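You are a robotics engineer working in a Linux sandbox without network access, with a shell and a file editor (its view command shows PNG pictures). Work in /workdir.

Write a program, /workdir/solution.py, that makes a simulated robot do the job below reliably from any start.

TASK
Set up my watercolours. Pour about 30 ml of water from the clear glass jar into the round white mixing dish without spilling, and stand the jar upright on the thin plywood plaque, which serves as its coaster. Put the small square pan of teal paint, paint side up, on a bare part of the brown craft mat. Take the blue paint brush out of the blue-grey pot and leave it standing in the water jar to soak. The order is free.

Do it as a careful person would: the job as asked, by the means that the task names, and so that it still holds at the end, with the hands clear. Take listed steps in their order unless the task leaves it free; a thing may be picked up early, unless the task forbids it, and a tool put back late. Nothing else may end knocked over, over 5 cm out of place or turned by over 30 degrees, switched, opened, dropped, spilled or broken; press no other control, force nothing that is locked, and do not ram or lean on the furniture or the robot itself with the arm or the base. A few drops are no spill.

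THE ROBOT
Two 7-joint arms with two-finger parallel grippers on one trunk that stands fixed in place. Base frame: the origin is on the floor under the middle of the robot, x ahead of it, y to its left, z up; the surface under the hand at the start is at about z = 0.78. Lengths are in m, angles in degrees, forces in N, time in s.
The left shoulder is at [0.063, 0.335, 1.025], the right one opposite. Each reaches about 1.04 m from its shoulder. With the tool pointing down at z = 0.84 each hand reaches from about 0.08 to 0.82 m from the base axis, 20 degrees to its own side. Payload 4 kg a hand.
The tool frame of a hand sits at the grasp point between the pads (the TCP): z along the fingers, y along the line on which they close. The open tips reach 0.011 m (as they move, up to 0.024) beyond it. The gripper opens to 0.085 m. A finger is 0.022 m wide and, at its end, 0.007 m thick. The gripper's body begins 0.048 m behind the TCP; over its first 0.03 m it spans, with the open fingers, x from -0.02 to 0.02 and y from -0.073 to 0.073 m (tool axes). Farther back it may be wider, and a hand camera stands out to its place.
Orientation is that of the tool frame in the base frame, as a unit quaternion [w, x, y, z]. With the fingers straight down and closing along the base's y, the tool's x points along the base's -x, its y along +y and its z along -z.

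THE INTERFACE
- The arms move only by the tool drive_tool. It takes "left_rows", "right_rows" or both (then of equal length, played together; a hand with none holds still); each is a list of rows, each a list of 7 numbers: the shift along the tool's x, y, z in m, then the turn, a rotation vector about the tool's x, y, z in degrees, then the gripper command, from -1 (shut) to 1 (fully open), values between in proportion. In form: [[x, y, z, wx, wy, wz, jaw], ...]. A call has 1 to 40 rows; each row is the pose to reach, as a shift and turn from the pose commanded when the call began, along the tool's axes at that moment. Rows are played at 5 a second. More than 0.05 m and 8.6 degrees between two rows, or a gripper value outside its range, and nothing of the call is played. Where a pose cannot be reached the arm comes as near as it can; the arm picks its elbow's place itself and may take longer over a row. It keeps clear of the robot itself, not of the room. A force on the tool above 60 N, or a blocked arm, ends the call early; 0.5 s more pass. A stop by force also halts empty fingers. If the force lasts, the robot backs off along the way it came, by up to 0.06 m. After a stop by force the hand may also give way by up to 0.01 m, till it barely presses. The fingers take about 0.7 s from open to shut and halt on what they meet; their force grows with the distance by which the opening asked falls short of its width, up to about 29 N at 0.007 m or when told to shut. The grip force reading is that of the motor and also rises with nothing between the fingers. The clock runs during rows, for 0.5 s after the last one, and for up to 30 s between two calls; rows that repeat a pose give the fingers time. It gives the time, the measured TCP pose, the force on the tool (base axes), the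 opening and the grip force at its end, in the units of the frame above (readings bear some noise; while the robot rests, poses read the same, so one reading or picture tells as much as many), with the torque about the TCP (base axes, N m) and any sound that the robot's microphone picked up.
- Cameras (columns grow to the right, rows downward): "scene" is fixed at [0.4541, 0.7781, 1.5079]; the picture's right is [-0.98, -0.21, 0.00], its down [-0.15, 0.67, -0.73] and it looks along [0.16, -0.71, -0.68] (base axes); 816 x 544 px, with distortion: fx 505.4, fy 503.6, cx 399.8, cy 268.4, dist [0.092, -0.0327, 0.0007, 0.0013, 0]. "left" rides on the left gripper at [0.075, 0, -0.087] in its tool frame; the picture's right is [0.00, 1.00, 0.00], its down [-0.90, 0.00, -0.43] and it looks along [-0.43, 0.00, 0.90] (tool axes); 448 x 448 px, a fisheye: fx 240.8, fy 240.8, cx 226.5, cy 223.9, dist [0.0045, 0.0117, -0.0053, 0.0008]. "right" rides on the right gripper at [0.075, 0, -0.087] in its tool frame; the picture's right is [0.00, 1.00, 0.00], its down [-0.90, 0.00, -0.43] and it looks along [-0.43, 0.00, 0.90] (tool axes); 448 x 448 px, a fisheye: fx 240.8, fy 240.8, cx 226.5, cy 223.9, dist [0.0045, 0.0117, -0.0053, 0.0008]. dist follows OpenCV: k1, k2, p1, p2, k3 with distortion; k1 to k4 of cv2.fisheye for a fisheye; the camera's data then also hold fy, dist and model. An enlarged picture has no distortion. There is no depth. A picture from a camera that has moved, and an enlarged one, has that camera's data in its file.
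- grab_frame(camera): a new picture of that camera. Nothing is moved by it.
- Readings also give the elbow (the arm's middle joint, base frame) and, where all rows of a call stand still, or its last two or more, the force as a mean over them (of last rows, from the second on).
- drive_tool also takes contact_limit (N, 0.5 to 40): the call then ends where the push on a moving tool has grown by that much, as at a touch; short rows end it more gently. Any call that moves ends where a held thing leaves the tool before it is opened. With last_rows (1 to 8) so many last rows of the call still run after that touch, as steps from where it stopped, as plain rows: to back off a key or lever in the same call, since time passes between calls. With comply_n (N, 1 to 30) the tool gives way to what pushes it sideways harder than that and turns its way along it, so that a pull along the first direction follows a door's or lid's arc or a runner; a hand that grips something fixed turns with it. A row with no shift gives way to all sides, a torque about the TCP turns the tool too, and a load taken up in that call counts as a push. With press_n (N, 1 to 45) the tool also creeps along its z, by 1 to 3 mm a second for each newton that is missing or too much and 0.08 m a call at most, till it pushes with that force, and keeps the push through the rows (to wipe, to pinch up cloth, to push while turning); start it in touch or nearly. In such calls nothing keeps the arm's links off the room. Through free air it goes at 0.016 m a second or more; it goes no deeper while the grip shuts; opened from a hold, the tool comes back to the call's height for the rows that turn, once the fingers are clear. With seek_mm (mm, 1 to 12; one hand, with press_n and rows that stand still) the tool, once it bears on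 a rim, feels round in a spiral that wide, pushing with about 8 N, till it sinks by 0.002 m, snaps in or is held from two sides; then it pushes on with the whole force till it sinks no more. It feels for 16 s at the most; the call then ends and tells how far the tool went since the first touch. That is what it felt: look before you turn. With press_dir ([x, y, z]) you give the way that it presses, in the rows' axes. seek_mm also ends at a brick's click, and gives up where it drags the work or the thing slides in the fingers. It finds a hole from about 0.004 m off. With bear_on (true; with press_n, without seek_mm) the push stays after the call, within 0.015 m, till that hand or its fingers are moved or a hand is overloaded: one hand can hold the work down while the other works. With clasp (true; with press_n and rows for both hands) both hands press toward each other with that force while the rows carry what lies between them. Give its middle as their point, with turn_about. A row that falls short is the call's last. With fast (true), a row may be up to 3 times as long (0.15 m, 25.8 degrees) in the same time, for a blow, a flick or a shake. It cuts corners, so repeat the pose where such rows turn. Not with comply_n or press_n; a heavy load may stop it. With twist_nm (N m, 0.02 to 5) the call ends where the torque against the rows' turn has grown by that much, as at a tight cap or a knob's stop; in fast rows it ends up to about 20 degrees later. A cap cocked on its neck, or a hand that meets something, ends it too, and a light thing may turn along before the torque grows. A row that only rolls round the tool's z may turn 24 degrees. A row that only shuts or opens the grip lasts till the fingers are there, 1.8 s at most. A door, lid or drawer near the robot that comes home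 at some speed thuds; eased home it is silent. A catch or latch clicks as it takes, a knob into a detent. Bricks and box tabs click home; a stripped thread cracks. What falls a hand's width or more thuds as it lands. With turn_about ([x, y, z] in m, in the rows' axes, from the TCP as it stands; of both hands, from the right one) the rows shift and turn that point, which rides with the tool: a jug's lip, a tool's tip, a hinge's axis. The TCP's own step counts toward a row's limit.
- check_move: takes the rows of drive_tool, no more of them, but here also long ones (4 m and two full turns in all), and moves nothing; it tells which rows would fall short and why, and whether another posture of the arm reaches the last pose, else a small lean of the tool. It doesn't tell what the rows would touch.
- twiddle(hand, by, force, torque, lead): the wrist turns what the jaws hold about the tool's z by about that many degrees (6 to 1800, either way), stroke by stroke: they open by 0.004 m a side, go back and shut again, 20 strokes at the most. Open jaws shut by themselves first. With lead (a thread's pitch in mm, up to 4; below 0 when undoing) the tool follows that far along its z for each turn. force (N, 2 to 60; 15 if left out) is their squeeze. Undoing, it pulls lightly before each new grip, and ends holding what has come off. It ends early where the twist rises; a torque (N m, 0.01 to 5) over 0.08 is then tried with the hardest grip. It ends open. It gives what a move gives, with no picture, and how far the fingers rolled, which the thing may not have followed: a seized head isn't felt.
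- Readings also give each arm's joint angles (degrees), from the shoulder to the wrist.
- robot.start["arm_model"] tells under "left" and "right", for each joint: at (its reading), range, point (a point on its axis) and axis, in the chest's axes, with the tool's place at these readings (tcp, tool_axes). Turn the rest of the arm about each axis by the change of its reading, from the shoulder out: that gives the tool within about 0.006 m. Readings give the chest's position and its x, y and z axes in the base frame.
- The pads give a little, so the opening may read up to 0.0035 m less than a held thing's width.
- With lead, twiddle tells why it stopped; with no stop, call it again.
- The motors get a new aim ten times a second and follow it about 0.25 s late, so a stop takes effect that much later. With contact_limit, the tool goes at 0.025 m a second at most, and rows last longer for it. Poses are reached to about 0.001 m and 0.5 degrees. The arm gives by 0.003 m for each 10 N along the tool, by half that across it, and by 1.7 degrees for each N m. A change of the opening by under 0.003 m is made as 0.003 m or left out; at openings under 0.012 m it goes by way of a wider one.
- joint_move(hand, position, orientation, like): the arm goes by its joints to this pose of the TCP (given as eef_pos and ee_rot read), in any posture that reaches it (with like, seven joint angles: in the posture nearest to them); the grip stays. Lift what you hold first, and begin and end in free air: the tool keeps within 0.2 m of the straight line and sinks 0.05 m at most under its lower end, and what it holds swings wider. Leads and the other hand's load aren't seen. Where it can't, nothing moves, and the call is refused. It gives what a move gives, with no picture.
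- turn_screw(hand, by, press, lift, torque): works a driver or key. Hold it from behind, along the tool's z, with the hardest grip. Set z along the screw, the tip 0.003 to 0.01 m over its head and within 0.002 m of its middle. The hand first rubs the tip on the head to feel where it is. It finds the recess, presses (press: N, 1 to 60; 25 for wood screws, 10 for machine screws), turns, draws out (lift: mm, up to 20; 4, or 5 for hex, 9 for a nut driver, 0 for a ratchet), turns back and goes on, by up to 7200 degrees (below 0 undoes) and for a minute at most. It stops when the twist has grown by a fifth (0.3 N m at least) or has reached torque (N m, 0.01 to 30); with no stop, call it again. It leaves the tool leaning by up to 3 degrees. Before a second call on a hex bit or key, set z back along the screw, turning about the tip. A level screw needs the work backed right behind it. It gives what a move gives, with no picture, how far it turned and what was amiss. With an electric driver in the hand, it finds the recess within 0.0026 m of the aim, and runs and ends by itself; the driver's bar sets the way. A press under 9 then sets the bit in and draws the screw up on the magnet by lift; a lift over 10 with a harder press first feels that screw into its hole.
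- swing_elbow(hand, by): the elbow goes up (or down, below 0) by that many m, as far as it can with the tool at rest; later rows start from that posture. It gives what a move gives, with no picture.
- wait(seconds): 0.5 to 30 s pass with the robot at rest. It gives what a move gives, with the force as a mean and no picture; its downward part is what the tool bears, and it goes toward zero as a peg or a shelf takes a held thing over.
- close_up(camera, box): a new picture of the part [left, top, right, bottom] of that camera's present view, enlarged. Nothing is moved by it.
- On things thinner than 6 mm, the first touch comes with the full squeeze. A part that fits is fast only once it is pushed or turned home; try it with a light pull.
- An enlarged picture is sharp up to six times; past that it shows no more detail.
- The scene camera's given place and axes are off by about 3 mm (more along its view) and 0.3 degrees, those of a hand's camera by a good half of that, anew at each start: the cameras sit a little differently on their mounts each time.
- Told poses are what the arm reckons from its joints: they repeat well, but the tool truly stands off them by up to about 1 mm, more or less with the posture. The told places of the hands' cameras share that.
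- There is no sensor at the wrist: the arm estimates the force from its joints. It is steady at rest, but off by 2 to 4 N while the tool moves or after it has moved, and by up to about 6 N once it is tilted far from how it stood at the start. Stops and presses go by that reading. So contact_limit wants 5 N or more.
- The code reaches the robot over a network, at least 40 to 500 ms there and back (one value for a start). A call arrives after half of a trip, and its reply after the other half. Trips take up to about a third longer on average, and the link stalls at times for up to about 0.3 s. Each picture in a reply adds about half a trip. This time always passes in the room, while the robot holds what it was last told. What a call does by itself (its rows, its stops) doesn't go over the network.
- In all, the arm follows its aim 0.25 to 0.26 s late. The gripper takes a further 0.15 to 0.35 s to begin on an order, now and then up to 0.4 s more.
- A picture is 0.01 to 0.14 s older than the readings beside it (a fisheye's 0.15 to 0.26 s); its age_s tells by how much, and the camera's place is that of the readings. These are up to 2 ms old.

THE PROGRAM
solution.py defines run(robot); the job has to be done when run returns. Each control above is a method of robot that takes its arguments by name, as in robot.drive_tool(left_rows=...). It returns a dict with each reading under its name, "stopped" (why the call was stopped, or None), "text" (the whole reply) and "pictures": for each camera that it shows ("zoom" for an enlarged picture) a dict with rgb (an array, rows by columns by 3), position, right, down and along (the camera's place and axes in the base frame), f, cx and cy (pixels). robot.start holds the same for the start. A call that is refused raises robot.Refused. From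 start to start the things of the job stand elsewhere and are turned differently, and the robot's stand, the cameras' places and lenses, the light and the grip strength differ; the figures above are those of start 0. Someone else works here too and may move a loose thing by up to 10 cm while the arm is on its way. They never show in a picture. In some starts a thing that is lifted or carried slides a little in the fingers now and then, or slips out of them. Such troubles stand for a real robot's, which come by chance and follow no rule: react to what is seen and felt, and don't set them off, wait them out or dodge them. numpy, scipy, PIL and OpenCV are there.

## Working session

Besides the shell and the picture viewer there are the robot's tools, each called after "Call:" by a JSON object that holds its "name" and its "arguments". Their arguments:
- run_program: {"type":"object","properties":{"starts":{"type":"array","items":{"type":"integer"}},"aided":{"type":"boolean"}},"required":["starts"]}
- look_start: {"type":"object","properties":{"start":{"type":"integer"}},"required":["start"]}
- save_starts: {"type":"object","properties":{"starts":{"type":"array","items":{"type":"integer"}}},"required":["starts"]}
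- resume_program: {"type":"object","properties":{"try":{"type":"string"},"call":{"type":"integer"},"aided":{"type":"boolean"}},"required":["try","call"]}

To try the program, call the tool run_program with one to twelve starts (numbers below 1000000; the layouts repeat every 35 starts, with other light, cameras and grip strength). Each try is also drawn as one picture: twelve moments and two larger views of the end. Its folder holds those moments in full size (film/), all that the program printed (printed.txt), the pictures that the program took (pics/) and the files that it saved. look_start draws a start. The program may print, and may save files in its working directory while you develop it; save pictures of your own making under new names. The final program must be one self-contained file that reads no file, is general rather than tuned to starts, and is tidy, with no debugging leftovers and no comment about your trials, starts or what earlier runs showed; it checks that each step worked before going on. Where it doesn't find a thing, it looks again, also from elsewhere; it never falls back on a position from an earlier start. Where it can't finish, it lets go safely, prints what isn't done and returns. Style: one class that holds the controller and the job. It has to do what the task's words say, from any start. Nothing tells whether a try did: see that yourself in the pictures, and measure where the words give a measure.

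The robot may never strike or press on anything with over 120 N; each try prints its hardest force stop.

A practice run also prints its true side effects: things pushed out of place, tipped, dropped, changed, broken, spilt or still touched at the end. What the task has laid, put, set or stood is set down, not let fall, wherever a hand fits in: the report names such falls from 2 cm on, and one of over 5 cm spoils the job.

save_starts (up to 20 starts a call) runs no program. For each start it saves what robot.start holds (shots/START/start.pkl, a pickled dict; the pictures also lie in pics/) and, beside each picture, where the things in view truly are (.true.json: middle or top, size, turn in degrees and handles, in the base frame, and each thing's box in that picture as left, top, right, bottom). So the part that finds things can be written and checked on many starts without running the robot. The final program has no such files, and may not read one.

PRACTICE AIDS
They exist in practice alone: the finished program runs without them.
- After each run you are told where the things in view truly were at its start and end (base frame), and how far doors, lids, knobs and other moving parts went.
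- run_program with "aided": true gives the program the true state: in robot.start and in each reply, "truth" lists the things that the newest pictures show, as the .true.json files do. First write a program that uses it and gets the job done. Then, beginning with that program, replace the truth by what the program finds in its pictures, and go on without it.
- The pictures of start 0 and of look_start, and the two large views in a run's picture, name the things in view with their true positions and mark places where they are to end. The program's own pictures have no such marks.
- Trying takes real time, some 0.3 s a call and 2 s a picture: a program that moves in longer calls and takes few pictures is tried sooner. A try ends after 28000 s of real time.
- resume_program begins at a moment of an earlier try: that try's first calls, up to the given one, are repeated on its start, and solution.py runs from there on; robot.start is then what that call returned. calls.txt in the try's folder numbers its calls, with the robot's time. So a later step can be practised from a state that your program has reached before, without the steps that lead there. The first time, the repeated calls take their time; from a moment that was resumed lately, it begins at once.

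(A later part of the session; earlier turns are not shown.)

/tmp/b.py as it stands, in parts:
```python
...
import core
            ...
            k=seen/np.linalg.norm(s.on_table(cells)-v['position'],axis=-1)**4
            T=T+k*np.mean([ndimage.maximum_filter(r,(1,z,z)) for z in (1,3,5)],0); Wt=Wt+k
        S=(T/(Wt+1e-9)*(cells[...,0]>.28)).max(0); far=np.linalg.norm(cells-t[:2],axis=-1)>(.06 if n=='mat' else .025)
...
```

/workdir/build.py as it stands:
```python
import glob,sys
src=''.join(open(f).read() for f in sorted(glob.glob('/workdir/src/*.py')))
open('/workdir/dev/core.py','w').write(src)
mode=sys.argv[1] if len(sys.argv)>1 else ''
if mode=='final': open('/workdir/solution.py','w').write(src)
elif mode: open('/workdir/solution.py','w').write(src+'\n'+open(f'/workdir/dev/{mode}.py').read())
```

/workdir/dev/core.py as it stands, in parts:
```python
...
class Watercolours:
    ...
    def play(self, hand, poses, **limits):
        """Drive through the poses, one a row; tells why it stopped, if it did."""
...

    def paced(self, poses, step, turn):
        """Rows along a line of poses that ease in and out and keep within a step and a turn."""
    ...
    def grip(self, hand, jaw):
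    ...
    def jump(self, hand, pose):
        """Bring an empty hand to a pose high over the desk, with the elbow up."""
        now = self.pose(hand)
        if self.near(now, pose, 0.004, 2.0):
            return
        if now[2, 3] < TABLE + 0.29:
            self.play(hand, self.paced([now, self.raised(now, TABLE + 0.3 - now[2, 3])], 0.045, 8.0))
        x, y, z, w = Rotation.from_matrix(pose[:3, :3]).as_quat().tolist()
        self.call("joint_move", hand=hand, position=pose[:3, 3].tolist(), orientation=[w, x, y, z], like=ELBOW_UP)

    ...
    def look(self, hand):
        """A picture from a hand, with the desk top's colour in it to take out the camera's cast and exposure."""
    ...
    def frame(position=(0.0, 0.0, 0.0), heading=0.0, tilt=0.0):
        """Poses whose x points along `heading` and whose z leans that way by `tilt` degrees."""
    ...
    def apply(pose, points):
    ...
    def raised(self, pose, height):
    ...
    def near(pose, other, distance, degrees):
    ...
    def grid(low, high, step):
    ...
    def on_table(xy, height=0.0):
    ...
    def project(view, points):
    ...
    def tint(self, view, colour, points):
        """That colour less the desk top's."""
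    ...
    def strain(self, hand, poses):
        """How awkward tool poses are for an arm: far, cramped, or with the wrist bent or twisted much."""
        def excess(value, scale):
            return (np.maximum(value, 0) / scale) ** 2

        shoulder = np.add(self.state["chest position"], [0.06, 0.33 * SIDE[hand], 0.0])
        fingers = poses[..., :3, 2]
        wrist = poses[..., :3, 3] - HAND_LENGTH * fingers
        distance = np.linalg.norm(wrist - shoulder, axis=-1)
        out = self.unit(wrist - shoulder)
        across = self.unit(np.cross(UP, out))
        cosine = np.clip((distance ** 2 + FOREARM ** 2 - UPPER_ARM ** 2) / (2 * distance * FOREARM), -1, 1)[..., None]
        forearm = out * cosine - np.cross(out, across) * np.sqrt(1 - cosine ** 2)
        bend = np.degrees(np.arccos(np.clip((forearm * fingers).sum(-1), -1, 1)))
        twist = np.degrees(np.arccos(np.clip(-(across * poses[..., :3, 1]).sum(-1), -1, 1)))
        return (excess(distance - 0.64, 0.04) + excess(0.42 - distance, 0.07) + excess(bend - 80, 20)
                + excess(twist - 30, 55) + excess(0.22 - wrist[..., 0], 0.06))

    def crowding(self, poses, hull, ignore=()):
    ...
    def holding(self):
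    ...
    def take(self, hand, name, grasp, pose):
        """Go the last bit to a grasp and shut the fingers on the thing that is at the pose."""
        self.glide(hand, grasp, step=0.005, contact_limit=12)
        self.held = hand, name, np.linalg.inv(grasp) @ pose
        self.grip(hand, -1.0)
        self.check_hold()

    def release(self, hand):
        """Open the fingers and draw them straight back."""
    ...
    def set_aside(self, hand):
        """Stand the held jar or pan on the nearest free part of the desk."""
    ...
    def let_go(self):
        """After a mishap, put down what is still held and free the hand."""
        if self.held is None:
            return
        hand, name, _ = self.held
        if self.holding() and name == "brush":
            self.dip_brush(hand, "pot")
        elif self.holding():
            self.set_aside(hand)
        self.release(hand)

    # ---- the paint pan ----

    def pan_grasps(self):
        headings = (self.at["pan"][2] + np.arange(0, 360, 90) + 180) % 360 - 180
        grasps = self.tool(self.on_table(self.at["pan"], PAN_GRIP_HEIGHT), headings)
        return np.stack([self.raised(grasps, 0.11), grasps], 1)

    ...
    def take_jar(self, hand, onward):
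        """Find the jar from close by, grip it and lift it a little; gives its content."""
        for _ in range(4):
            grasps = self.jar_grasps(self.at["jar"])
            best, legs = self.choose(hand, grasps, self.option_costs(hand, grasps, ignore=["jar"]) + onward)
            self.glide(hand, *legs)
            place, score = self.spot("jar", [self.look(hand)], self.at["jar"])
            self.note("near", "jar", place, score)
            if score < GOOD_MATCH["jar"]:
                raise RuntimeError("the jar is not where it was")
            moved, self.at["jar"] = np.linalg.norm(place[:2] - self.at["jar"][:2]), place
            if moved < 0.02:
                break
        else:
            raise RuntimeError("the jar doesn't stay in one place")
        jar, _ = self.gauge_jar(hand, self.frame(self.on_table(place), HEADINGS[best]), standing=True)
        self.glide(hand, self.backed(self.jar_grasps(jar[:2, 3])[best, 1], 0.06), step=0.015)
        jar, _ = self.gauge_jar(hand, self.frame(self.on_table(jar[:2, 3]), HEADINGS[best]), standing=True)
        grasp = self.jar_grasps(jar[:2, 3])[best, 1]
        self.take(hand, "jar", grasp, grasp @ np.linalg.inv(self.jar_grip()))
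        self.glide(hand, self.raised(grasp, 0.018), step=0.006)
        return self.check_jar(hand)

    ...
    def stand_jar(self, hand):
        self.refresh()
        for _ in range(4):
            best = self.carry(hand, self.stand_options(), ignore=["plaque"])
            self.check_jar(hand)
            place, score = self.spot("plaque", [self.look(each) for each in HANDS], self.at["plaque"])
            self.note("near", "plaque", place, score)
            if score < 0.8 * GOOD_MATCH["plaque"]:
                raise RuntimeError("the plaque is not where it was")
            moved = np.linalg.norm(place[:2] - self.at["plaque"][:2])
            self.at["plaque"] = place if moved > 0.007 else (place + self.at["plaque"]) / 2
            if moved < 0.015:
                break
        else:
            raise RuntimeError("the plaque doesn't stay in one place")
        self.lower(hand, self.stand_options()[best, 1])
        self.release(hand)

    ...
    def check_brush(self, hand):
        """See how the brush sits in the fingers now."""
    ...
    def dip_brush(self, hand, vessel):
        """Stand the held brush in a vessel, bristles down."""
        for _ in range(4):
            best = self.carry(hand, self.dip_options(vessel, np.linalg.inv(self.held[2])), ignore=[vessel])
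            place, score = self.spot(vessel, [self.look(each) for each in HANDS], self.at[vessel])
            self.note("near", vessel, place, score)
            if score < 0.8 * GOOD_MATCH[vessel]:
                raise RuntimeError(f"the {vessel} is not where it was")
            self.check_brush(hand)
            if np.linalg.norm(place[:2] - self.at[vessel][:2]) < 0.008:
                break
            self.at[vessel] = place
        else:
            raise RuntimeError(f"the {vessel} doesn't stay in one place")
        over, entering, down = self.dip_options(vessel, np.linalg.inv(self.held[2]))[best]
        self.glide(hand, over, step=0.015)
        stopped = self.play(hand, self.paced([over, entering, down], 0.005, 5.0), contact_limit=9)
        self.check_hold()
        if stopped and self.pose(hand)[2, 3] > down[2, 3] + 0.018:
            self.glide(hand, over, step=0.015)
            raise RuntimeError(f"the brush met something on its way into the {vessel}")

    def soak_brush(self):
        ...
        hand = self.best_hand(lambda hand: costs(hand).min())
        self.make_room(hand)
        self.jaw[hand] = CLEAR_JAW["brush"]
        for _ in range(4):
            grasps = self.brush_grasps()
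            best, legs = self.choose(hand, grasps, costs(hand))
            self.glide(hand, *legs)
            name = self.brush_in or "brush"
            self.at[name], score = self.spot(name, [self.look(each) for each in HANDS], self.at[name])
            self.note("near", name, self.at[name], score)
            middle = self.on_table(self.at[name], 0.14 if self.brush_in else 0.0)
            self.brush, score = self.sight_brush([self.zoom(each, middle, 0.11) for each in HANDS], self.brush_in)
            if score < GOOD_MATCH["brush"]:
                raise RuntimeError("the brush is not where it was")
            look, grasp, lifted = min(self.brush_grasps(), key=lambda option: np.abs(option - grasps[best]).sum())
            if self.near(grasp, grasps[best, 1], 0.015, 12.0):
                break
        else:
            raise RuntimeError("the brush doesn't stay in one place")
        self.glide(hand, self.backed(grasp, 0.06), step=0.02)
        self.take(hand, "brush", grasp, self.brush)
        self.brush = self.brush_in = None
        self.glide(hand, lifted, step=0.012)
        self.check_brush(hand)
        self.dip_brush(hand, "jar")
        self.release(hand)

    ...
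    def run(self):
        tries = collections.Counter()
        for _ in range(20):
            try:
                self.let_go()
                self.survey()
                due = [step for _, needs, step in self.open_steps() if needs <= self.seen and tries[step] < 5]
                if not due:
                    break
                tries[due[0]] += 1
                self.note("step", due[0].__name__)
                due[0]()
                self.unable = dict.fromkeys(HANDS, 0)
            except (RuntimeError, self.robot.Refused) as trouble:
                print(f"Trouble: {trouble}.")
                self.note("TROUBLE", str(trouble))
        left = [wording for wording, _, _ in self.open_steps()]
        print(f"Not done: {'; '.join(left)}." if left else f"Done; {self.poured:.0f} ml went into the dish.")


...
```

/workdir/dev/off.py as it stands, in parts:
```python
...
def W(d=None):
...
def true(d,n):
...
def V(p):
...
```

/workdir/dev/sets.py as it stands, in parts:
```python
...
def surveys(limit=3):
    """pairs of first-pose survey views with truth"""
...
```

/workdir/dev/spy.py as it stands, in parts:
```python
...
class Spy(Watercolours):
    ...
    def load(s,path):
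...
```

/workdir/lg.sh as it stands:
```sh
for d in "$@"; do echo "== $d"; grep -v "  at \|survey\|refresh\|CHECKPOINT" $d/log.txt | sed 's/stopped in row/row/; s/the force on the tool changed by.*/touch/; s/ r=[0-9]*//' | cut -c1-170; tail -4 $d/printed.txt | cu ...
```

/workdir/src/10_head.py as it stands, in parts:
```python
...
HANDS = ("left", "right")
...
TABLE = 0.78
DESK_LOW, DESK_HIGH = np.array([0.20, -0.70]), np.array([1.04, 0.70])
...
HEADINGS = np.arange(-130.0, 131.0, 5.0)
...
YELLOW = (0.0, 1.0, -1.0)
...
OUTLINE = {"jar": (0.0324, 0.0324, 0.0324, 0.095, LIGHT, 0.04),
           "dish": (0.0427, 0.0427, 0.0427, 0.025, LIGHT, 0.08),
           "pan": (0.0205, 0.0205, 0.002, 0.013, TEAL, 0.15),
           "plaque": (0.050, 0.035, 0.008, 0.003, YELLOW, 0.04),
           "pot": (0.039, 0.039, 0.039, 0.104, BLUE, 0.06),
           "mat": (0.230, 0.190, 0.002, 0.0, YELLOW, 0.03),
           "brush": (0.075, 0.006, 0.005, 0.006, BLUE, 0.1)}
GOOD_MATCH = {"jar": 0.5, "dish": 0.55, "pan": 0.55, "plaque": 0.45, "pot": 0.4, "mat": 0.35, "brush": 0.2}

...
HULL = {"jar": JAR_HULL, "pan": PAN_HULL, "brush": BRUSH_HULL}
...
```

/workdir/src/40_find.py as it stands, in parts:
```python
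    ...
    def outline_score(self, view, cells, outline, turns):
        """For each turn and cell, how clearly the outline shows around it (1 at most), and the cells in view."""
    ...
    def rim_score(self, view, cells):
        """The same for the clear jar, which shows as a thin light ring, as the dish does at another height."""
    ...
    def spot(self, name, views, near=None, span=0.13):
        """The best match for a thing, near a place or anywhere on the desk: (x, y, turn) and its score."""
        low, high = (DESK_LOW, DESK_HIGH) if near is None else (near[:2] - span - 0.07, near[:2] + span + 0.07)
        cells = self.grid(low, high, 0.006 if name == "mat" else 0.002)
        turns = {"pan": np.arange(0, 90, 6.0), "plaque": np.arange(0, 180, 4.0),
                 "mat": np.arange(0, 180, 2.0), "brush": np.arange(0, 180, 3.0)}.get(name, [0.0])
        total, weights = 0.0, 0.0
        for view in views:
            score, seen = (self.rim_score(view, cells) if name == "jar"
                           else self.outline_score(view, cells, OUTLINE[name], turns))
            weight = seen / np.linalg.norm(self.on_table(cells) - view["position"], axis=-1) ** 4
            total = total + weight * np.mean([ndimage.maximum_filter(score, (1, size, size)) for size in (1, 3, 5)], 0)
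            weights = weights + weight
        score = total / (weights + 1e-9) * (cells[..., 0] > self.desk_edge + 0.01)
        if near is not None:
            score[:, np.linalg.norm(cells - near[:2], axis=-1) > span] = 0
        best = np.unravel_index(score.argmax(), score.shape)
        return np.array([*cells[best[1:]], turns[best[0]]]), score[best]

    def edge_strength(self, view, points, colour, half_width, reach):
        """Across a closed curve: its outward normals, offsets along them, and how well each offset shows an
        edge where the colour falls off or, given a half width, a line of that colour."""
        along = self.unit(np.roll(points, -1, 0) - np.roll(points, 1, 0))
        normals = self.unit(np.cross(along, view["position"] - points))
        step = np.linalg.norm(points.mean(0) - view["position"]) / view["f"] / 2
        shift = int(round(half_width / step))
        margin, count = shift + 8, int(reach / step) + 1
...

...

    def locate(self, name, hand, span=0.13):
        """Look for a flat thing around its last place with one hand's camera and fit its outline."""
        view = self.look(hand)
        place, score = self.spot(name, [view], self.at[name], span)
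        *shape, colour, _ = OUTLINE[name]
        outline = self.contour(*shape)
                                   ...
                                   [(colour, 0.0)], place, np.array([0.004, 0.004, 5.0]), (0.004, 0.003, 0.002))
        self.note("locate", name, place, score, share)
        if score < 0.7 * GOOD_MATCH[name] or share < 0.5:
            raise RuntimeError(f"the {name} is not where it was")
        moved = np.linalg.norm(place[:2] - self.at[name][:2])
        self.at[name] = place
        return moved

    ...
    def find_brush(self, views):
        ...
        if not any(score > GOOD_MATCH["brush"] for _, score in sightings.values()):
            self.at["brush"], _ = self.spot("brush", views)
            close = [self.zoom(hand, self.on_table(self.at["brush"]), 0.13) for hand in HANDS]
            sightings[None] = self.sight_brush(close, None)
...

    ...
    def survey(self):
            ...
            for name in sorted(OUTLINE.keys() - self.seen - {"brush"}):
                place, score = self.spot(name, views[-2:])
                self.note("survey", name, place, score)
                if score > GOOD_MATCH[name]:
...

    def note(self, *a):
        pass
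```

```bash
cd /workdir && python3 - <<'E'
p='src/40_find.py'; s=open(p).read()
s=s.replace('''            total = total + weight * np.mean([ndimage.maximum_filter(score, (1, size, size)) for size in (1, 3, 5)], 0)
''','''            total = total + weight * (score + 2 * ndimage.maximum_filter(score, (1, slack, slack))) / 3
''')
s=s.replace('''        total, weights = 0.0, 0.0
''','''        total, weights, slack = 0.0, 0.0, 7 if name == "jar" else 3
''')
open(p,'w').write(s)
E
python3 build.py; sed -i 's/np.mean(\[ndimage.maximum_filter(r,(1,z,z)) for z in (1,3,5)\],0)/(r+2*ndimage.maximum_filter(r,(1,z,z)))\/3/; s/T=Wt=0/T=Wt=0; z=7 if n=="jar" else 3/; s/(.06 if n==.mat. else .025)/(.15 if n=="mat" else .08)/' /tmp/b.py; ./py /tmp/b.py > /tmp/b.out &
cat > /tmp/c.py <<'E'
from sets import *
seen=set()
for f in sorted(glob.glob('/workdir/runs/0[01]*/v*_left_left.pkl')+glob.glob('/workdir/runs/0[01]*/v*_right_right.pkl')):
    if f.split('/')[-2][:3] not in('010','017','018'): continue
    v,d=V(f)
    if 'water jar' not in d['truth'] or (d['held'] and d['held'][1]=='jar'): continue
    t=true(d,'jar'); dist=np.linalg.norm(t-v['position'])
    key=(f.split('/')[-2],tuple(np.round(v['position'],2)),tuple(t.round(2)))
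    if key in seen or dist>.42: continue
    seen.add(key)
    s=W(d); px=s.project(v,t+[0,0,.047])
    if not (20<px[0]<428 and 20<px[1]<428): continue
    p,sc=s.spot('jar',[v],t)
    cells=s.grid(t[:2]-.2,t[:2]+.2,.002); r=s.rim_score(v,cells)[0][0]; far=np.linalg.norm(cells-t[:2],axis=-1)>.02
    print(f[14:],round(dist,2),px.round(),round(float(sc),2),round(float(r[far].max()),2),((p[:2]-t[:2])*1000).round())
E
./py /tmp/c.py; wait; cat /tmp/b.out
```

```text
010_start0/v008_left_left.pkl 0.24 [230. 210.] 1.0 0.4 [4. 0.]
010_start37/v009_left_left.pkl 0.25 [233. 206.] 1.0 0.34 [0. 0.]
010_start38/v008_left_left.pkl 0.24 [228. 205.] 1.0 0.33 [ 0. -2.]
017_start38/v054_left_left.pkl 0.31 [424. 238.] 0.62 0.37 [ 0. -2.]
017_start38/v062_left_left.pkl 0.37 [423. 291.] 0.68 0.35 [-4. -2.]
017_start38/v068_left_left.pkl 0.34 [226. 320.] 0.34 0.38 [-8. 34.]
017_start38/v073_left_left.pkl 0.23 [227. 332.] 0.35 0.38 [40. 34.]
017_start38/v079_left_left.pkl 0.29 [227. 273.] 0.77 0.37 [2. 0.]
018_start36/v040_left_left.pkl 0.24 [228. 204.] 1.0 0.39 [-2.  0.]
018_start36/v285_right_right.pkl 0.37 [304. 255.] 0.49 0.33 [2. 6.]
018_start36/v297_right_right.pkl 0.37 [359. 184.] 0.65 0.33 [2. 6.]
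018_start39/v013_left_left.pkl 0.34 [342. 374.] 0.44 0.36 [2. 6.]
018_start39/v015_left_left.pkl 0.31 [358. 426.] 0.31 0.31 [ 50. -20.]
018_start39/v018_left_left.pkl 0.28 [313. 355.] 0.55 0.35 [2. 4.]
018_start39/v020_left_left.pkl 0.24 [330. 419.] 0.46 0.36 [2. 8.]
018_start39/v044_left_left.pkl 0.24 [229. 203.] 1.0 0.42 [4. 2.]
018_start39/v157_right_right.pkl 0.28 [ 44. 125.] 0.98 0.34 [ 0. -2.]
018_start39/v171_right_right.pkl 0.3 [ 31. 106.] 0.87 0.41 [ 0. -2.]
018_start39/v205_right_right.pkl 0.28 [ 51. 116.] 0.99 0.37 [ 0. -2.]
018_start39/v236_left_left.pkl 0.33 [125. 221.] 0.85 0.3 [-4. -8.]
018_start39/v242_left_left.pkl 0.13 [166.  68.] 0.48 0.34 [16.  2.]
018_start39/v248_left_left.pkl 0.12 [253.  28.] 0.46 0.46 [20.  6.]
['dish', 'jar', 'mat', 'pan', 'plaque', 'pot']
006_36           0.91/0.41(4) 0.88/0.37(6) 0.59/0.33(2) 0.90/0.26(0) 0.83/0.54(4) 0.68/0.40(4) 12
006_37           0.85/0.60(5) 0.90/0.35(5) 0.65/0.35(3) 0.88/0.44(4) 0.85/0.51(4) 0.67/0.42(4) 12
006_38           0.85/0.51(5) 0.87/0.35(4) 0.66/0.35(3) 0.88/0.45(3) 0.85/0.52(3) 0.67/0.39(2) 13
006_39           0.85/0.40(3) 0.78/0.41(6) 0.59/0.32(4) 0.88/0.28(3) 0.85/0.52(2) 0.58/0.34(2) 14
006_40           0.87/0.42(3) 0.88/0.36(4) 0.51/0.30(9) 0.88/0.21(5) 0.88/0.55(4) 0.65/0.36(5) 14
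010_start0_3     0.94/0.51(4) 0.94/0.38(2) 0.47/0.29(6) 0.90/0.26(3) 0.85/0.53(2) 0.69/0.29(2) 15
010_start37_4    0.91/0.52(5) 0.92/0.31(5) 0.57/0.34(8) 0.89/0.33(4) 0.89/0.50(4) 0.76/0.38(4) 14
010_start38_3    0.89/0.43(5) 0.94/0.34(3) 0.57/0.34(8) 0.89/0.33(3) 0.89/0.50(3) 0.75/0.35(2) 13
018_start36_5    0.93/0.46(4) 0.90/0.34(6) 0.52/0.33(6) 0.78/0.26(0) 0.87/0.53(4) 0.75/0.30(2) 13
018_start36_31   0.93/0.43(4) 0.90/0.33(6) 0.52/0.33(6) 0.91/0.27(2) 0.87/0.54(4) 0.75/0.29(2) 12
018_start36_75   0.93/0.43(4) 0.73/0.35(6) 0.52/0.33(6) 0.90/0.26(2) 0.66/0.54(3) 0.75/0.29(2) 12
018_start36_221  0.93/0.47(4) 0.74/0.36(6) 0.52/0.33(6) 0.90/0.21(2) 0.65/0.54(4) 0.76/0.30(2) 12
018_start39_4    0.92/0.43(3) 0.86/0.33(4) 0.53/0.33(2) 0.89/0.25(3) 0.86/0.54(2) 0.68/0.27(2) 11
018_start39_35   0.91/0.46(3) 0.87/0.36(4) 0.53/0.33(2) 0.91/0.25(3) 0.85/0.55(2) 0.67/0.29(2) 12
018_start39_79   0.86/0.59(3) 0.93/0.38(4) 0.53/0.33(2) 0.92/0.25(3) 0.63/0.53(2) 0.69/0.25(2) 12
```

```bash
cd /workdir && cat > /tmp/b2.py <<'E'
from sets import *
ims=[]
for name,vs,d in surveys():
    if name not in('006_36','006_37','006_40','018_start36_75','018_start39_79','010_start0_3'): continue
    s=W(); t=true(d,'plaque'); n='plaque'
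    cells=s.grid(DESK_LOW,DESK_HIGH,.002); turns=np.arange(0,180,4.); T=Wt=0
    for v in vs:
        r,seen=s.outline_score(v,cells,OUTLINE[n],turns)
        k=seen/np.linalg.norm(s.on_table(cells)-v['position'],axis=-1)**4
        T=T+k*(r+2*ndimage.maximum_filter(r,(1,3,3)))/3; Wt=Wt+k
    S=(T/(Wt+1e-9)*(cells[...,0]>.28)).max(0); o=[]
    for i in range(4):
        b=np.unravel_index(S.argmax(),S.shape); o.append((cells[b].round(2).tolist(),round(float(S[b]),2))); S[np.linalg.norm(cells-cells[b],axis=-1)<.07]=0
    print(name,true(d,'mat').round(2),o)
    if name in('018_start36_75','006_37'):
      for v in vs:
        y=np.nan_to_num(s.tint(v,YELLOW,s.on_table(cells))); ims.append(cv2.cvtColor(np.clip(y[::-1,::-1]*400+60,0,255).astype(np.uint8),cv2.COLOR_GRAY2BGR))
cv2.imwrite('/tmp/m.jpg',np.vstack([np.hstack(ims[:2]),np.hstack(ims[2:])]))
E
./py /tmp/b2.py
```

```text
006_36 [0.8  0.28 0.78] [([0.54, -0.01], 0.83), ([0.3, -0.54], 0.54), ([0.64, 0.33], 0.53), ([0.38, -0.68], 0.45)]
006_37 [0.75 0.28 0.78] [([0.41, -0.3], 0.85), ([0.59, 0.33], 0.51), ([0.89, 0.09], 0.5), ([0.9, 0.17], 0.49)]
006_40 [0.85 0.28 0.78] [([0.58, -0.29], 0.88), ([0.7, 0.32], 0.55), ([0.33, -0.56], 0.46), ([0.8, -0.33], 0.44)]
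010_start0_3 [0.85 0.28 0.78] [([0.56, -0.36], 0.85), ([0.69, 0.33], 0.53), ([0.33, -0.5], 0.47), ([0.79, -0.33], 0.45)]
018_start36_75 [0.8  0.28 0.78] [([0.54, -0.02], 0.66), ([0.29, -0.5], 0.54), ([0.64, 0.32], 0.5), ([0.65, 0.1], 0.43)]
018_start39_79 [0.8  0.28 0.78] [([0.53, -0.21], 0.63), ([0.3, -0.49], 0.53), ([0.64, 0.33], 0.53), ([0.74, -0.33], 0.43)]
```

View /tmp/m.jpg

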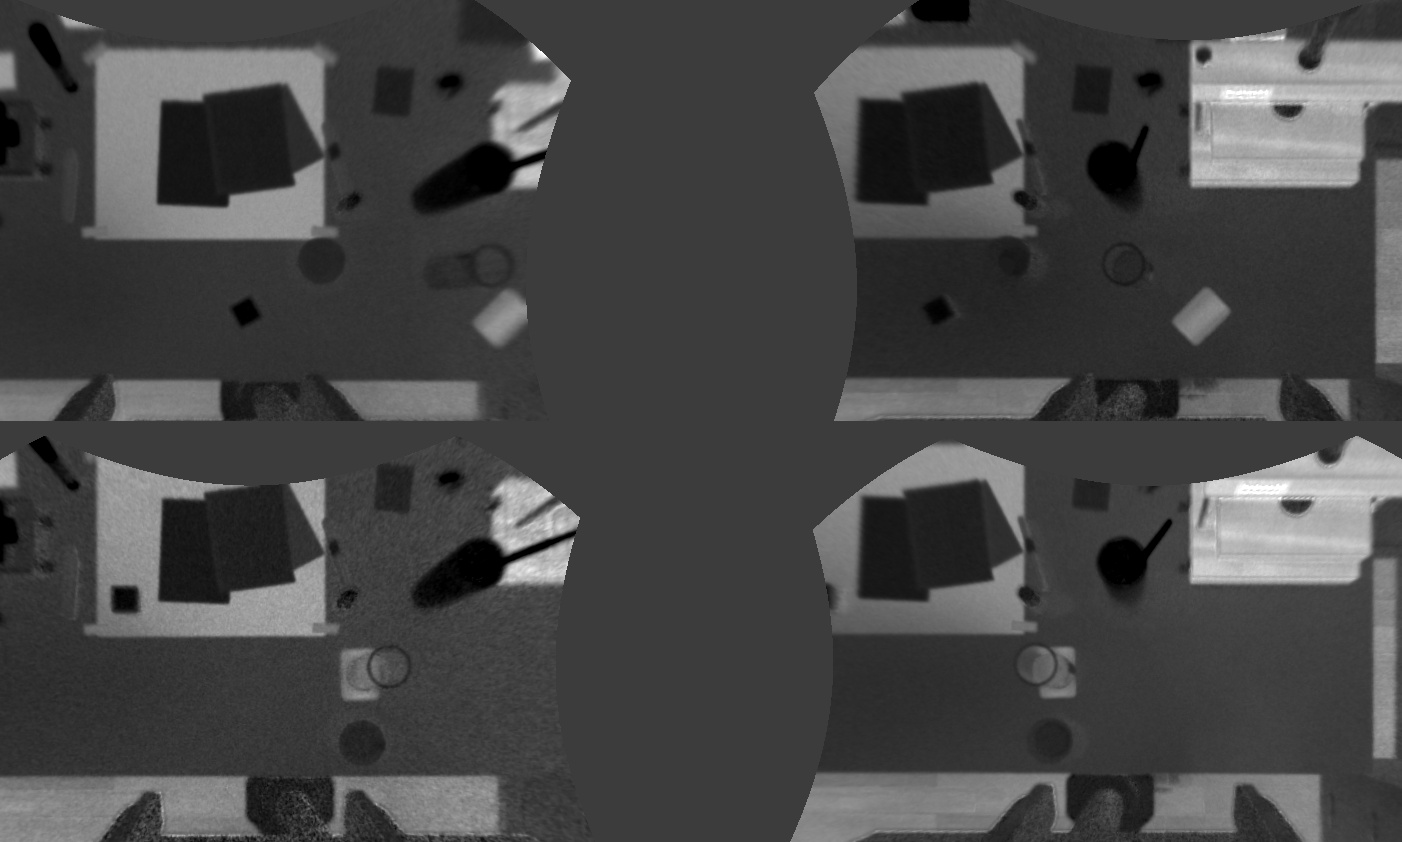

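```bash
cd /workdir && grep -h "near\|locate\|refresh" runs/018*/log.txt runs/010*/log.txt runs/017*/log.txt | awk '{k=$4" "$5; v=$NF; if($4=="locate") v=$(NF-1); a[k]=a[k]" "v} END{for(k in a) print k, a[k]}' | sort | cut -c1-220; python3 - <<'E'
import pickle
d=pickle.load(open('/workdir/shots/0/start.pkl','rb'))
for h in('left','right'): print([j['range'] for j in d['arm_model'][h]['joints']] if 'joints' in d['arm_model'][h] else d['arm_model'][h])
E
```

```text
locate dish  0.93 0.91 0.94 0.93 0.92
locate pan  0.93 0.94 0.94 0.63 0.94 0.94
near dish  0.77 0.77
near jar  0.81 0.44 0.44 0.44 0.44 0.43 0.44 0.43 0.43 0.28 0.4 0.25 0.43 0.22 0.28 0.44 0.23 0.61 0.43 0.44 0.41 0.42 0.42 0.41 0.42 0.41 0.84 0.84 0.79
near plaque  0.57 0.56
near pot  0.85 0.76 0.64 0.67 0.58 0.61 0.61 0.87 0.85 0.64 0.67 0.71 0.82 0.76 0.83 0.72 0.62 0.48 0.42 0.38
refresh dish  0.88 0.72 0.92 0.87 0.82 0.94 0.39 0.93 0.39 0.91 0.31 0.9
refresh jar  0.55 0.49
refresh pan  0.6 0.6 0.6 0.59 0.15 0.24 0.23 0.67 0.63 0.48
refresh plaque  0.73 0.43 0.92 0.89 0.92 0.91 0.88 0.89 0.91 0.9 0.9 0.9
refresh pot  0.74 0.76 0.74 0.72 0.75 0.73 0.71 0.72 0.73 0.74 0.73 0.75
{'at': [29.69, 7.73, -7.17, 80.27, 0.94, 92.11, 143.2], 'range': [[-175.0, 175.0], [-126.0, 126.0], [-175.0, 175.0], [2.0, 145.0], [-175.0, 175.0], [-117.0, 117.0], [-175.0, 175.0]], 'point': [[0.06, 0.33, -0.1284], [0.0627, 0.3347, 0.0], [0.0904, 0.3262, 0.2085], [0.1112, 0.3071, 0.417], [0.2742, 0.1773, 0.4247], [0.3589, 0.1138, 0.4285], [0.3587, 0.1137, 0.261]], 'axis': [[0.0, 0.0, -1.0], [0.4953, 0.8687, 0.0], [0.1168, -0.0666, 0.9909], [0.5989, 0.8007, -0.0168], [0.8006, -0.5981, 0.036], [0.5985, 0.8012, -0.0003], [-0.0009, 0.0003, -1.0]], 'slides': [False, False, False, False, False, False, False], 'tcp': [0.3585, 0.1138, 0.119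], 'tool_axes': [[-1.0, -0.0007, 0.0009], [-0.0007, 1.0, 0.0003], [-0.0009, 0.0003, -1.0]]}
{'at': [-20.15, 14.15, -52.42, 81.49, 11.02, 89.6, 148.53], 'range': [[-175.0, 175.0], [-126.0, 126.0], [-175.0, 175.0], [2.0, 145.0], [-175.0, 175.0], [-117.0, 117.0], [-175.0, 175.0]], 'point': [[0.06, -0.33, -0.1284], [0.0581, -0.335, 0.0], [0.1042, -0.3588, 0.204], [0.1493, -0.3711, 0.4092], [0.3238, -0.257, 0.4096], [0.4141, -0.2016, 0.4092], [0.4142, -0.2008, 0.2417]], 'axis': [[0.0, 0.0, 1.0], [0.3445, 0.9388, 0.0], [-0.2296, 0.0842, -0.9696], [-0.5113, 0.8373, 0.1938], [-0.853, -0.5219, 0.004], [-0.5219, 0.853, 0.0027], [-0.0011, -0.0039, 1.0]], 'slides': [False, False, False, False, False, False, False], 'tcp': [0.4143, -0.2002, 0.0997], 'tool_axes': [[-1.0, 0.0002, -0.0011], [0.0002, 1.0, 0.0039], [0.0011, 0.0039, -1.0]]}
```

```bash
cd /workdir && python3 - <<'E'
def edit(p,*pairs):
    s=open(p).read()
    for a,b in pairs:
        assert s.count(a)==1,(p,a,s.count(a))
        s=s.replace(a,b)
    open(p,'w').write(s)
edit('src/10_head.py',
('GOOD_MATCH = {"jar": 0.5, "dish": 0.55, "pan": 0.55, "plaque": 0.45, "pot": 0.4, "mat": 0.35, "brush": 0.2}',
 'GOOD_MATCH = {"jar": 0.55, "dish": 0.62, "pan": 0.55, "plaque": 0.57, "pot": 0.46, "mat": 0.4, "brush": 0.25}'))
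edit('src/40_find.py',
('''    def edge_strength(self''','''    def sight(self, name, views):
        """Where some pictures show a thing that has to be near its last place, and how far from that it is."""
        place, score = self.spot(name, views, self.at[name])
        self.note("near", name, place, score)
        if score < 0.75 * GOOD_MATCH[name]:
            raise RuntimeError(f"the {name} is not where it was")
        return place, np.linalg.norm(place[:2] - self.at[name][:2])

    def edge_strength(self'''),
('''    def locate(self, name, hand, span=0.13):''','''    def locate(self, name, hand):'''),
('''        place, score = self.spot(name, [view], self.at[name], span)
''','''        place, moved = self.sight(name, [view])
'''),
('''        self.note("locate", name, place, score, share)
        if score < 0.7 * GOOD_MATCH[name] or share < 0.5:
            raise RuntimeError(f"the {name} is not where it was")
        moved = np.linalg.norm(place[:2] - self.at[name][:2])
''','''        self.note("locate", name, place, share)
        if share < 0.5:
            raise RuntimeError(f"the {name} doesn't show clearly")
'''),
('''            self.at["brush"], _ = self.spot("brush", views)
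''','''            self.at["brush"], _ = self.spot("brush", views, self.at.get("brush", self.at.get("pot")), 0.26)
'''),
('''                place, score = self.spot(name, views[-2:])
''','''                place, score = self.spot(name, views[-2:], self.at.get(name))
                if score < GOOD_MATCH[name] and name in self.at:
                    place, score = self.spot(name, views[-2:])
'''),
('''        low, high = (DESK_LOW, DESK_HIGH) if near is None else (near[:2] - span - 0.07, near[:2] + span + 0.07)
''','''        margin = span + np.hypot(*OUTLINE[name][:2]) + 0.015
        low, high = (DESK_LOW, DESK_HIGH) if near is None else (near[:2] - margin, near[:2] + margin)
'''),
)
edit('src/50_plan.py',
('''        """How awkward tool poses are for an arm: far, cramped, or with the wrist bent or twisted much."""''',
 '''        """How awkward tool poses are for an arm: far, cramped, rolled over, or with the wrist bent or twisted much."""'''),
('''                + excess(twist - 30, 55) + excess(0.22 - wrist[..., 0], 0.06))''',
 '''                + excess(twist - 30, 55) + excess(0.22 - wrist[..., 0], 0.06)
                + excess(-poses[..., 2, 0] - 0.4, 0.1) + excess(np.abs(poses[..., 2, 1]) - 0.35, 0.12))'''))
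edit('src/60_job.py',
('''        self.held = hand, name, np.linalg.inv(grasp) @ pose
        self.grip(hand, -1.0)
''','''        self.held = hand, name, np.linalg.inv(grasp) @ pose
        if name in ("brush", self.brush_in):
            self.brush = self.brush_in = None
        self.grip(hand, -1.0)
'''),
('''        self.take(hand, "brush", grasp, self.brush)
        self.brush = self.brush_in = None
''','''        self.take(hand, "brush", grasp, self.brush)
'''),
('''        if self.held is None:
            return
        hand, name, _ = self.held
        if self.holding() and name == "brush":
            self.dip_brush(hand, "pot")
        elif self.holding():
            self.set_aside(hand)
        self.release(hand)
''','''        if self.held is None:
            return
        hand, name, pose = self.held
        try:
            if self.holding() and name == "brush":
                self.dip_brush(hand, "pot")
            elif self.holding():
                self.set_aside(hand)
        except (RuntimeError, self.robot.Refused):
            now = self.pose(hand)
            lowest = np.min(self.apply(now @ pose, HULL[name][:, :3])[:, 2] - HULL[name][:, 3])
            self.play(hand, self.paced([now, self.raised(now, TABLE - lowest)], 0.004, 5.0), contact_limit=7)
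        self.at[name] = self.pose(hand)[:3, 3] if name == "brush" else self.at[name]
        self.release(hand)
'''),
('''            place, score = self.spot("jar", [self.look(hand)], self.at["jar"])
            self.note("near", "jar", place, score)
            if score < GOOD_MATCH["jar"]:
                raise RuntimeError("the jar is not where it was")
            moved, self.at["jar"] = np.linalg.norm(place[:2] - self.at["jar"][:2]), place
''','''            self.at["jar"], moved = self.sight("jar", [self.look(hand)])
'''),
('''self.frame(self.on_table(place), HEADINGS[best]), standing=True)''','''self.frame(self.on_table(self.at["jar"]), HEADINGS[best]), standing=True)'''),
('''            place, score = self.spot("plaque", [self.look(each) for each in HANDS], self.at["plaque"])
            self.note("near", "plaque", place, score)
            if score < 0.8 * GOOD_MATCH["plaque"]:
                raise RuntimeError("the plaque is not where it was")
            moved = np.linalg.norm(place[:2] - self.at["plaque"][:2])
''','''            place, moved = self.sight("plaque", [self.look(each) for each in HANDS])
'''),
('''            place, score = self.spot(vessel, [self.look(each) for each in HANDS], self.at[vessel])
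            self.note("near", vessel, place, score)
            if score < 0.8 * GOOD_MATCH[vessel]:
                raise RuntimeError(f"the {vessel} is not where it was")
            self.check_brush(hand)
            if np.linalg.norm(place[:2] - self.at[vessel][:2]) < 0.008:
                break
''','''            place, moved = self.sight(vessel, [self.look(each) for each in HANDS])
            self.check_brush(hand)
            if moved < 0.009:
                break
'''),
('''            self.at[name], score = self.spot(name, [self.look(each) for each in HANDS], self.at[name])
            self.note("near", name, self.at[name], score)
''','''            self.at[name], _ = self.sight(name, [self.look(each) for each in HANDS])
'''),
('tries[step] < 5','tries[step] < 4'),
('range(20)','range(14)'),
)
edit('src/20_robot.py',
('''        now = self.pose(hand)
        if self.near(now, pose, 0.004, 2.0):
''','''        now, self.jaw[hand] = self.pose(hand), 1.0
        if self.near(now, pose, 0.004, 2.0):
'''))
E
cat > build.py <<'E'
import glob,sys,re
src=''.join(open(f).read() for f in sorted(glob.glob('/workdir/src/*.py')))
open('/workdir/dev/core.py','w').write(src)
mode=sys.argv[1] if len(sys.argv)>1 else ''
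if mode=='final':
    src=src.replace('''
    def note(self, *a):
        pass
''','')
    src=re.sub(r'(?m)^ *self\.note\(.*\n','',src)
    src=re.sub(r'(?<!\n)\n(    # ---- )',r'\n\n\1',src)
    assert 'note(' not in src
    open('/workdir/solution.py','w').write(src)
elif mode: open('/workdir/solution.py','w').write(src+'\n'+open(f'/workdir/dev/{mode}.py').read())
E
python3 build.py full; grep -n "def jump" -A12 src/20_robot.py
```

```text
77:    def jump(self, hand, pose):
78-        """Bring an empty hand to a pose high over the desk, with the elbow up."""
79-        now, self.jaw[hand] = self.pose(hand), 1.0
80-        if self.near(now, pose, 0.004, 2.0):
81-            return
82-        if now[2, 3] < TABLE + 0.29:
83-            self.play(hand, self.paced([now, self.raised(now, TABLE + 0.3 - now[2, 3])], 0.045, 8.0))
84-        x, y, z, w = Rotation.from_matrix(pose[:3, :3]).as_quat().tolist()
85-        self.call("joint_move", hand=hand, position=pose[:3, 3].tolist(), orientation=[w, x, y, z], like=ELBOW_UP)
86-
87-    def make_room(self, hand):
88-        """Take the other hand aside, to where its camera overlooks the work."""
89-        side = -SIDE[hand]
```

Call:
{"name": "run_program", "arguments": {"starts": [36,76], "aided": true}}

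```text
start 36: the program ran to its end; ended at 230 s after 113 calls; force stops 0; side effects: none; picture: runs/019_start36/film.png
truly, at the start (base frame, m): water jar middle [0.536, -0.113, 0.827], turned 2.0 degrees; mixing dish middle [0.4, -0.011, 0.793], turned -96.0 degrees; front plaque face top [0.533, -0.016, 0.784], turned 5.0 degrees; paint pan middle [0.43, 0.424, 0.787], turned -162.0 degrees; craft mat top [0.8, 0.28, 0.78], turned -90.0 degrees; paint brush middle [0.693, -0.184, 0.88], turned -90.0 degrees; water jar top [0.536, -0.113, 0.786], turned 2.0 degrees; plywood plaque middle [0.533, -0.016, 0.782], turned 2.0 degrees; brush pot middle [0.693, -0.158, 0.832], turned -90.0 degrees; ink bottle cap middle [0.668, 0.021, 0.829], turned -140.0 degrees; ink bottle middle [0.668, 0.021, 0.806], turned -140.0 degrees; white journal card middle [0.781, 0.309, 0.781], its own corners [[0.682, 0.383, 0.781], [0.676, 0.244, 0.781], [0.879, 0.235, 0.781], [0.885, 0.374, 0.781]], 100% lying open; dictionary page middle [0.807, 0.202, 0.781], its own corners [[0.697, 0.265, 0.781], [0.718, 0.111, 0.783], [0.917, 0.14, 0.783], [0.897, 0.292, 0.781]], 100% lying open; marker middle [0.763, 0.029, 0.787], turned -73.0 degrees; burnisher middle [0.718, 0.555, 0.783], turned -3.0 degrees
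truly, at the end (base frame, m): water jar middle [0.532, -0.02, 0.831], turned 1.0 degrees; mixing dish middle [0.4, -0.011, 0.793], turned -96.0 degrees; front plaque face top [0.533, -0.016, 0.784], turned 5.0 degrees; paint pan middle [0.68, 0.445, 0.788], turned -180.0 degrees; craft mat top [0.8, 0.28, 0.78], turned -90.0 degrees; paint brush middle [0.533, -0.043, 0.879], turned -98.0 degrees; water jar top [0.532, -0.02, 0.79], turned 1.0 degrees; brush pot middle [0.693, -0.158, 0.832], turned -90.0 degrees; plywood plaque middle [0.533, -0.016, 0.782], turned 2.0 degrees; ink bottle cap middle [0.668, 0.021, 0.829], turned -140.0 degrees
truly, parts that move: screw handle turns from 0 (shut) to 360 (open) degrees: 0 at the start, 0 to 0 on the way, 0 at the end; embossing folder turns from 0 (shut) to 97 (open) degrees: -0 at the start, -0 to -0 on the way, -0 at the end; press carriage slides from 0 (shut) to 265 (open) mm: -0 at the start, -0 to -0 on the way, -0 at the end; press platen slides from 0 (shut) to 41 (open) mm: 0 at the start, 0 to 0 on the way, 0 at the end
Done; 28 ml went into the dish.

start 76: the program ran to its end; ended at 245 s after 121 calls; force stops 0; side effects: none; picture: runs/019_start76/film.png
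truly, at the start (base frame, m): water jar middle [0.582, 0.161, 0.827], turned -47.0 degrees; mixing dish middle [0.469, 0.169, 0.793], turned -3.0 degrees; front plaque face top [0.613, -0.445, 0.784], turned 166.0 degrees; paint pan middle [0.583, 0.282, 0.787], turned 2.0 degrees; craft mat top [0.85, 0.28, 0.78], turned -90.0 degrees; paint brush middle [0.743, -0.184, 0.88], turned -90.0 degrees; water jar top [0.582, 0.161, 0.786], turned -47.0 degrees; brush pot middle [0.743, -0.158, 0.832], turned -90.0 degrees; plywood plaque middle [0.613, -0.445, 0.782], turned 163.0 degrees; ink bottle cap middle [0.718, 0.021, 0.829], turned -140.0 degrees; ink bottle middle [0.718, 0.021, 0.806], turned -140.0 degrees; screw handle middle [0.855, -0.456, 1.001], turned to 0.0 degrees (shut 0.0, open 360.0); white journal card middle [0.831, 0.309, 0.781], its own corners [[0.732, 0.383, 0.781], [0.726, 0.244, 0.781], [0.929, 0.235, 0.781], [0.935, 0.374, 0.781]], 100% lying open
truly, at the end (base frame, m): water jar middle [0.615, -0.444, 0.831], turned -76.0 degrees; mixing dish middle [0.469, 0.169, 0.793], turned -3.0 degrees; front plaque face top [0.613, -0.444, 0.784], turned 166.0 degrees; paint pan middle [0.724, 0.444, 0.788], turned 0.0 degrees; craft mat top [0.85, 0.28, 0.78], turned -90.0 degrees; paint brush middle [0.601, -0.426, 0.878], turned -150.0 degrees; water jar top [0.615, -0.444, 0.79], turned -76.0 degrees
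truly, parts that move: screw handle turns from 0 (shut) to 360 (open) degrees: 0 at the start, 0 to 0 on the way, 0 at the end; embossing folder turns from 0 (shut) to 97 (open) degrees: -0 at the start, -0 to -0 on the way, -0 at the end; press carriage slides from 0 (shut) to 265 (open) mm: -0 at the start, -0 to -0 on the way, -0 at the end; press crank turns from 0 (shut) to 360 (open) degrees: -0 at the start, -0 to -0 on the way, -0 at the end; press platen slides from 0 (shut) to 41 (open) mm: 0 at the start, 0 to 0 on the way, 0 at the end
Done; 38 ml went into the dish.
```

```bash
cd /workdir && bash lg.sh runs/019*
```

```text
== runs/019_start36
[8 t=22] brush jar [-152.8   98.    -1.7] tilt 31.3 26 hd 89 0.0
[10 t=22] brush pot [-1.9  5.5  4.8] tilt 26.0 26 hd -91 0.87
[10 t=22] step place_pan
[12 t=37] choose left 0 0.362 0.0 True
[14 t=42] near pan [0. 0.] 0.93
[14 t=42] locate pan [ 0.1 -0.9] 1.0
[16 t=44] near pan [ 0.1 -0.9] 0.94
[16 t=44] locate pan [-0.  -1.3] 1.0
[22 t=51] choose left 39 0.164 0.0 True
[25 t=63] STOP drive_tool row 10 (left hand): touch
[25 t=63]   lowered 1.5 F [-1.4, 0.6, 2.5]
[34 t=78] brush jar [-153.3   52.6   -2.7] tilt 30.9 26 hd -90 0.01
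[36 t=78] brush pot [-2.2  5.3  4.6] tilt 25.5 26 hd -92 0.86
[36 t=78] step handle_jar
[38 t=89] choose left 11 1.238 0.0 True
[40 t=94] near jar [-1.6 -0.6] 1.0
[41 t=94] gauge True [-2.9 -0.1  0.1] tilt 0.0 0 ml 141.4 [1.   0.86]
[43 t=98] gauge True [-2.9 -0.4  0.2] tilt 0.0 0 ml 141.1 [1.   0.85]
[47 t=106] gauge False [-3.2 -0.1 -0.8] tilt 0.4 0 ml 139.6 [1.   0.71]
[50 t=106] choose left 6 2.261 0.393 True
[52 t=114] gauge False [-2.5  1.5 -0.5] tilt 0.3 1 ml 139.2 [0.98 0.69]
[53 t=114] near dish [-2.8  2.2] 0.93
[53 t=114] locate dish [-1.5  1.9] 0.98
[53 t=114] prepour left -100.0 139.586
[55 t=120] gauge False [-2.5  1.5 -0.6] tilt 52.8 54 ml 323.2 [0.89]
[56 t=120] near dish [-2.9  0.5] 0.79
[56 t=120] ready [-0.4 -0.5 -1. ] [ 0.1 -0.8  0. ]
[60 t=132] gauge False [-2.6  1.7 -0.3] tilt 0.3 0 ml 111.9 [1.   0.68]
[60 t=132] poured left 27.726
[63 t=132] choose left 11 0.813 0.083 True
[65 t=139] gauge False [-2.4  0.1 -0.7] tilt 0.4 0 ml 110.7 [1.   0.74]
[67 t=139] near plaque [-3.1 -4.1] 0.56
[69 t=146]   lowered 0.0 F [-0.9, -0.7, 5.6]
[78 t=163] brush jar [-134.4  167.3   -2.6] tilt 30.1 26 hd -1 0.01
[80 t=163] brush pot [-2.   5.   4.3] tilt 25.8 26 hd -92 0.86
[80 t=163] step soak_brush
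[82 t=173] choose right 9 3.226 0.0 True
[85 t=180] near pot [-3.5  1.5] 0.86
[87 t=180] brush pot [-0.4  0.4 -2.1] tilt 25.9 26 hd -90 0.9
[93 t=193] brush hand [-0.9 -0.4 -3.7] tilt 25.6 27 hd -95 0.72
[94 t=193] choose right 187 1.258 0.0 True
[97 t=200] near jar [0.7 0.7] 0.91
[99 t=200] brush hand [-0.4  0.1 -4.2] tilt 23.2 23 hd -107 0.81
[110 t=225] brush jar [ 0.6  1.  -2.4] tilt 30.1 30 hd -104 0.59
[112 t=225] brush pot [ 138.2 -124.9    0.3] tilt 27.0 30 hd -163 0.22
[112 t=225] end 27.725940974432476 []
Done; 28 ml went into the dish.
== runs/019_start76
[8 t=23] brush pot [ 5.8  0.7 -0.9] tilt 25.5 26 hd -92 0.95
[10 t=23] brush jar [-173.6  334.7   -1.7] tilt 29.3 26 hd -138 0.1
[10 t=23] step place_pan
[12 t=38] choose left 0 1.392 0.0 True
[14 t=43] near pan [5. 0.] 0.93
[14 t=43] locate pan [4.2 0.9] 1.0
[16 t=45] near pan [4.2 0.9] 0.94
[16 t=45] locate pan [4.5 0.2] 1.0
[22 t=52] choose left 23 1.356 1.491 True
[25 t=64]   lowered 0.6 F [-1.5, 1.6, 7.1]
[34 t=79] brush pot [ 6.1  0.3 -0.8] tilt 25.4 26 hd -92 0.95
[36 t=79] brush jar [-136.8  365.1    3.3] tilt 30.9 26 hd 43 0.09
[36 t=79] step handle_jar
[38 t=90] choose right 38 1.212 0.0 True
[40 t=95] near jar [0.4 1.4] 0.71
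[41 t=95] gauge True [-0.9 -1.4  3.9] tilt 0.0 0 ml 140.4 [0.99 0.91]
[43 t=98] gauge True [-1.  -1.3  3.5] tilt 0.0 0 ml 140.7 [0.98 0.88]
[47 t=106] gauge False [-0.7 -0.8  3.5] tilt 0.9 0 ml 138.7 [0.93 0.72]
[50 t=106] choose right 51 3.653 0.109 True
[52 t=114] gauge False [-1.1 -0.9  3.1] tilt 1.3 0 ml 133.3 [0.89 0.59]
[53 t=114] near dish [-1.8  0.2] 0.89
[53 t=114] locate dish [-2.5  0.7] 0.71
[53 t=114] prepour right 125.0 138.669
[55 t=121] gauge False [-1.9  0.7  1.6] tilt 55.4 55 ml 323.2 [0.93]
[56 t=121] near dish [-3.9  1.4] 0.73
[56 t=121] ready [ 0.  -0.2 -0.6] [-0.4  1.6 -0. ]
[60 t=132] gauge False [-0.9 -1.   3.2] tilt 1.2 2 ml 100.2 [0.92 0.7 ]
[60 t=132] poured right 38.455
[63 t=132] choose right 32 1.567 0.056 True
[65 t=143] gauge False [-0.4 -0.9  3.1] tilt 0.3 1 ml 103.0 [1.   0.72]
[67 t=143] near plaque [0.9 0.9] 0.57
[69 t=149] STOP drive_tool row 9 (right hand): touch
[70 t=151] STOP drive_tool row 5 (right hand): touch
[71 t=153] STOP drive_tool row 5 (right hand): touch
[71 t=153]   lowered 3.3 F [-0.2, -0.3, 0.3]
[80 t=171] brush pot [ 5.6  0.8 -0.4] tilt 25.8 26 hd -91 0.95
[82 t=171] brush jar [-145.5 -264.1   -2.2] tilt 30.9 26 hd -180 0.0
[82 t=171] step soak_brush
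[84 t=181] choose right 12 3.924 0.0 True
[87 t=188] near pot [-3.5  1.5] 0.81
[89 t=188] brush pot [ 8.5 -6.1 -7.4] tilt 29.8 26 hd -86 0.84
[90 t=188] choose right 9 3.954 0.0 True
[93 t=194] near pot [-3.6  1.4] 0.85
[95 t=194] brush pot [ 4.8 -3.3 -6.2] tilt 29.0 26 hd -82 0.59
[101 t=207] brush hand [10.6 -9.2 -8.8] tilt 28.2 25 hd -87 0.65
[102 t=207] choose right 182 1.685 0.026 True
[105 t=215] near jar [2.2 1.2] 0.88
[107 t=215] brush hand [-0.6  0.8  3.3] tilt 30.3 19 hd -145 0.61
[118 t=239] brush pot [122.6 273.5   0.2] tilt 28.5 31 hd 171 0.12
[120 t=239] brush jar [ 0.7 -9.6  2.6] tilt 34.9 31 hd 120 0.33
[120 t=239] end 38.45479977546243 []
Done; 38 ml went into the dish.
```

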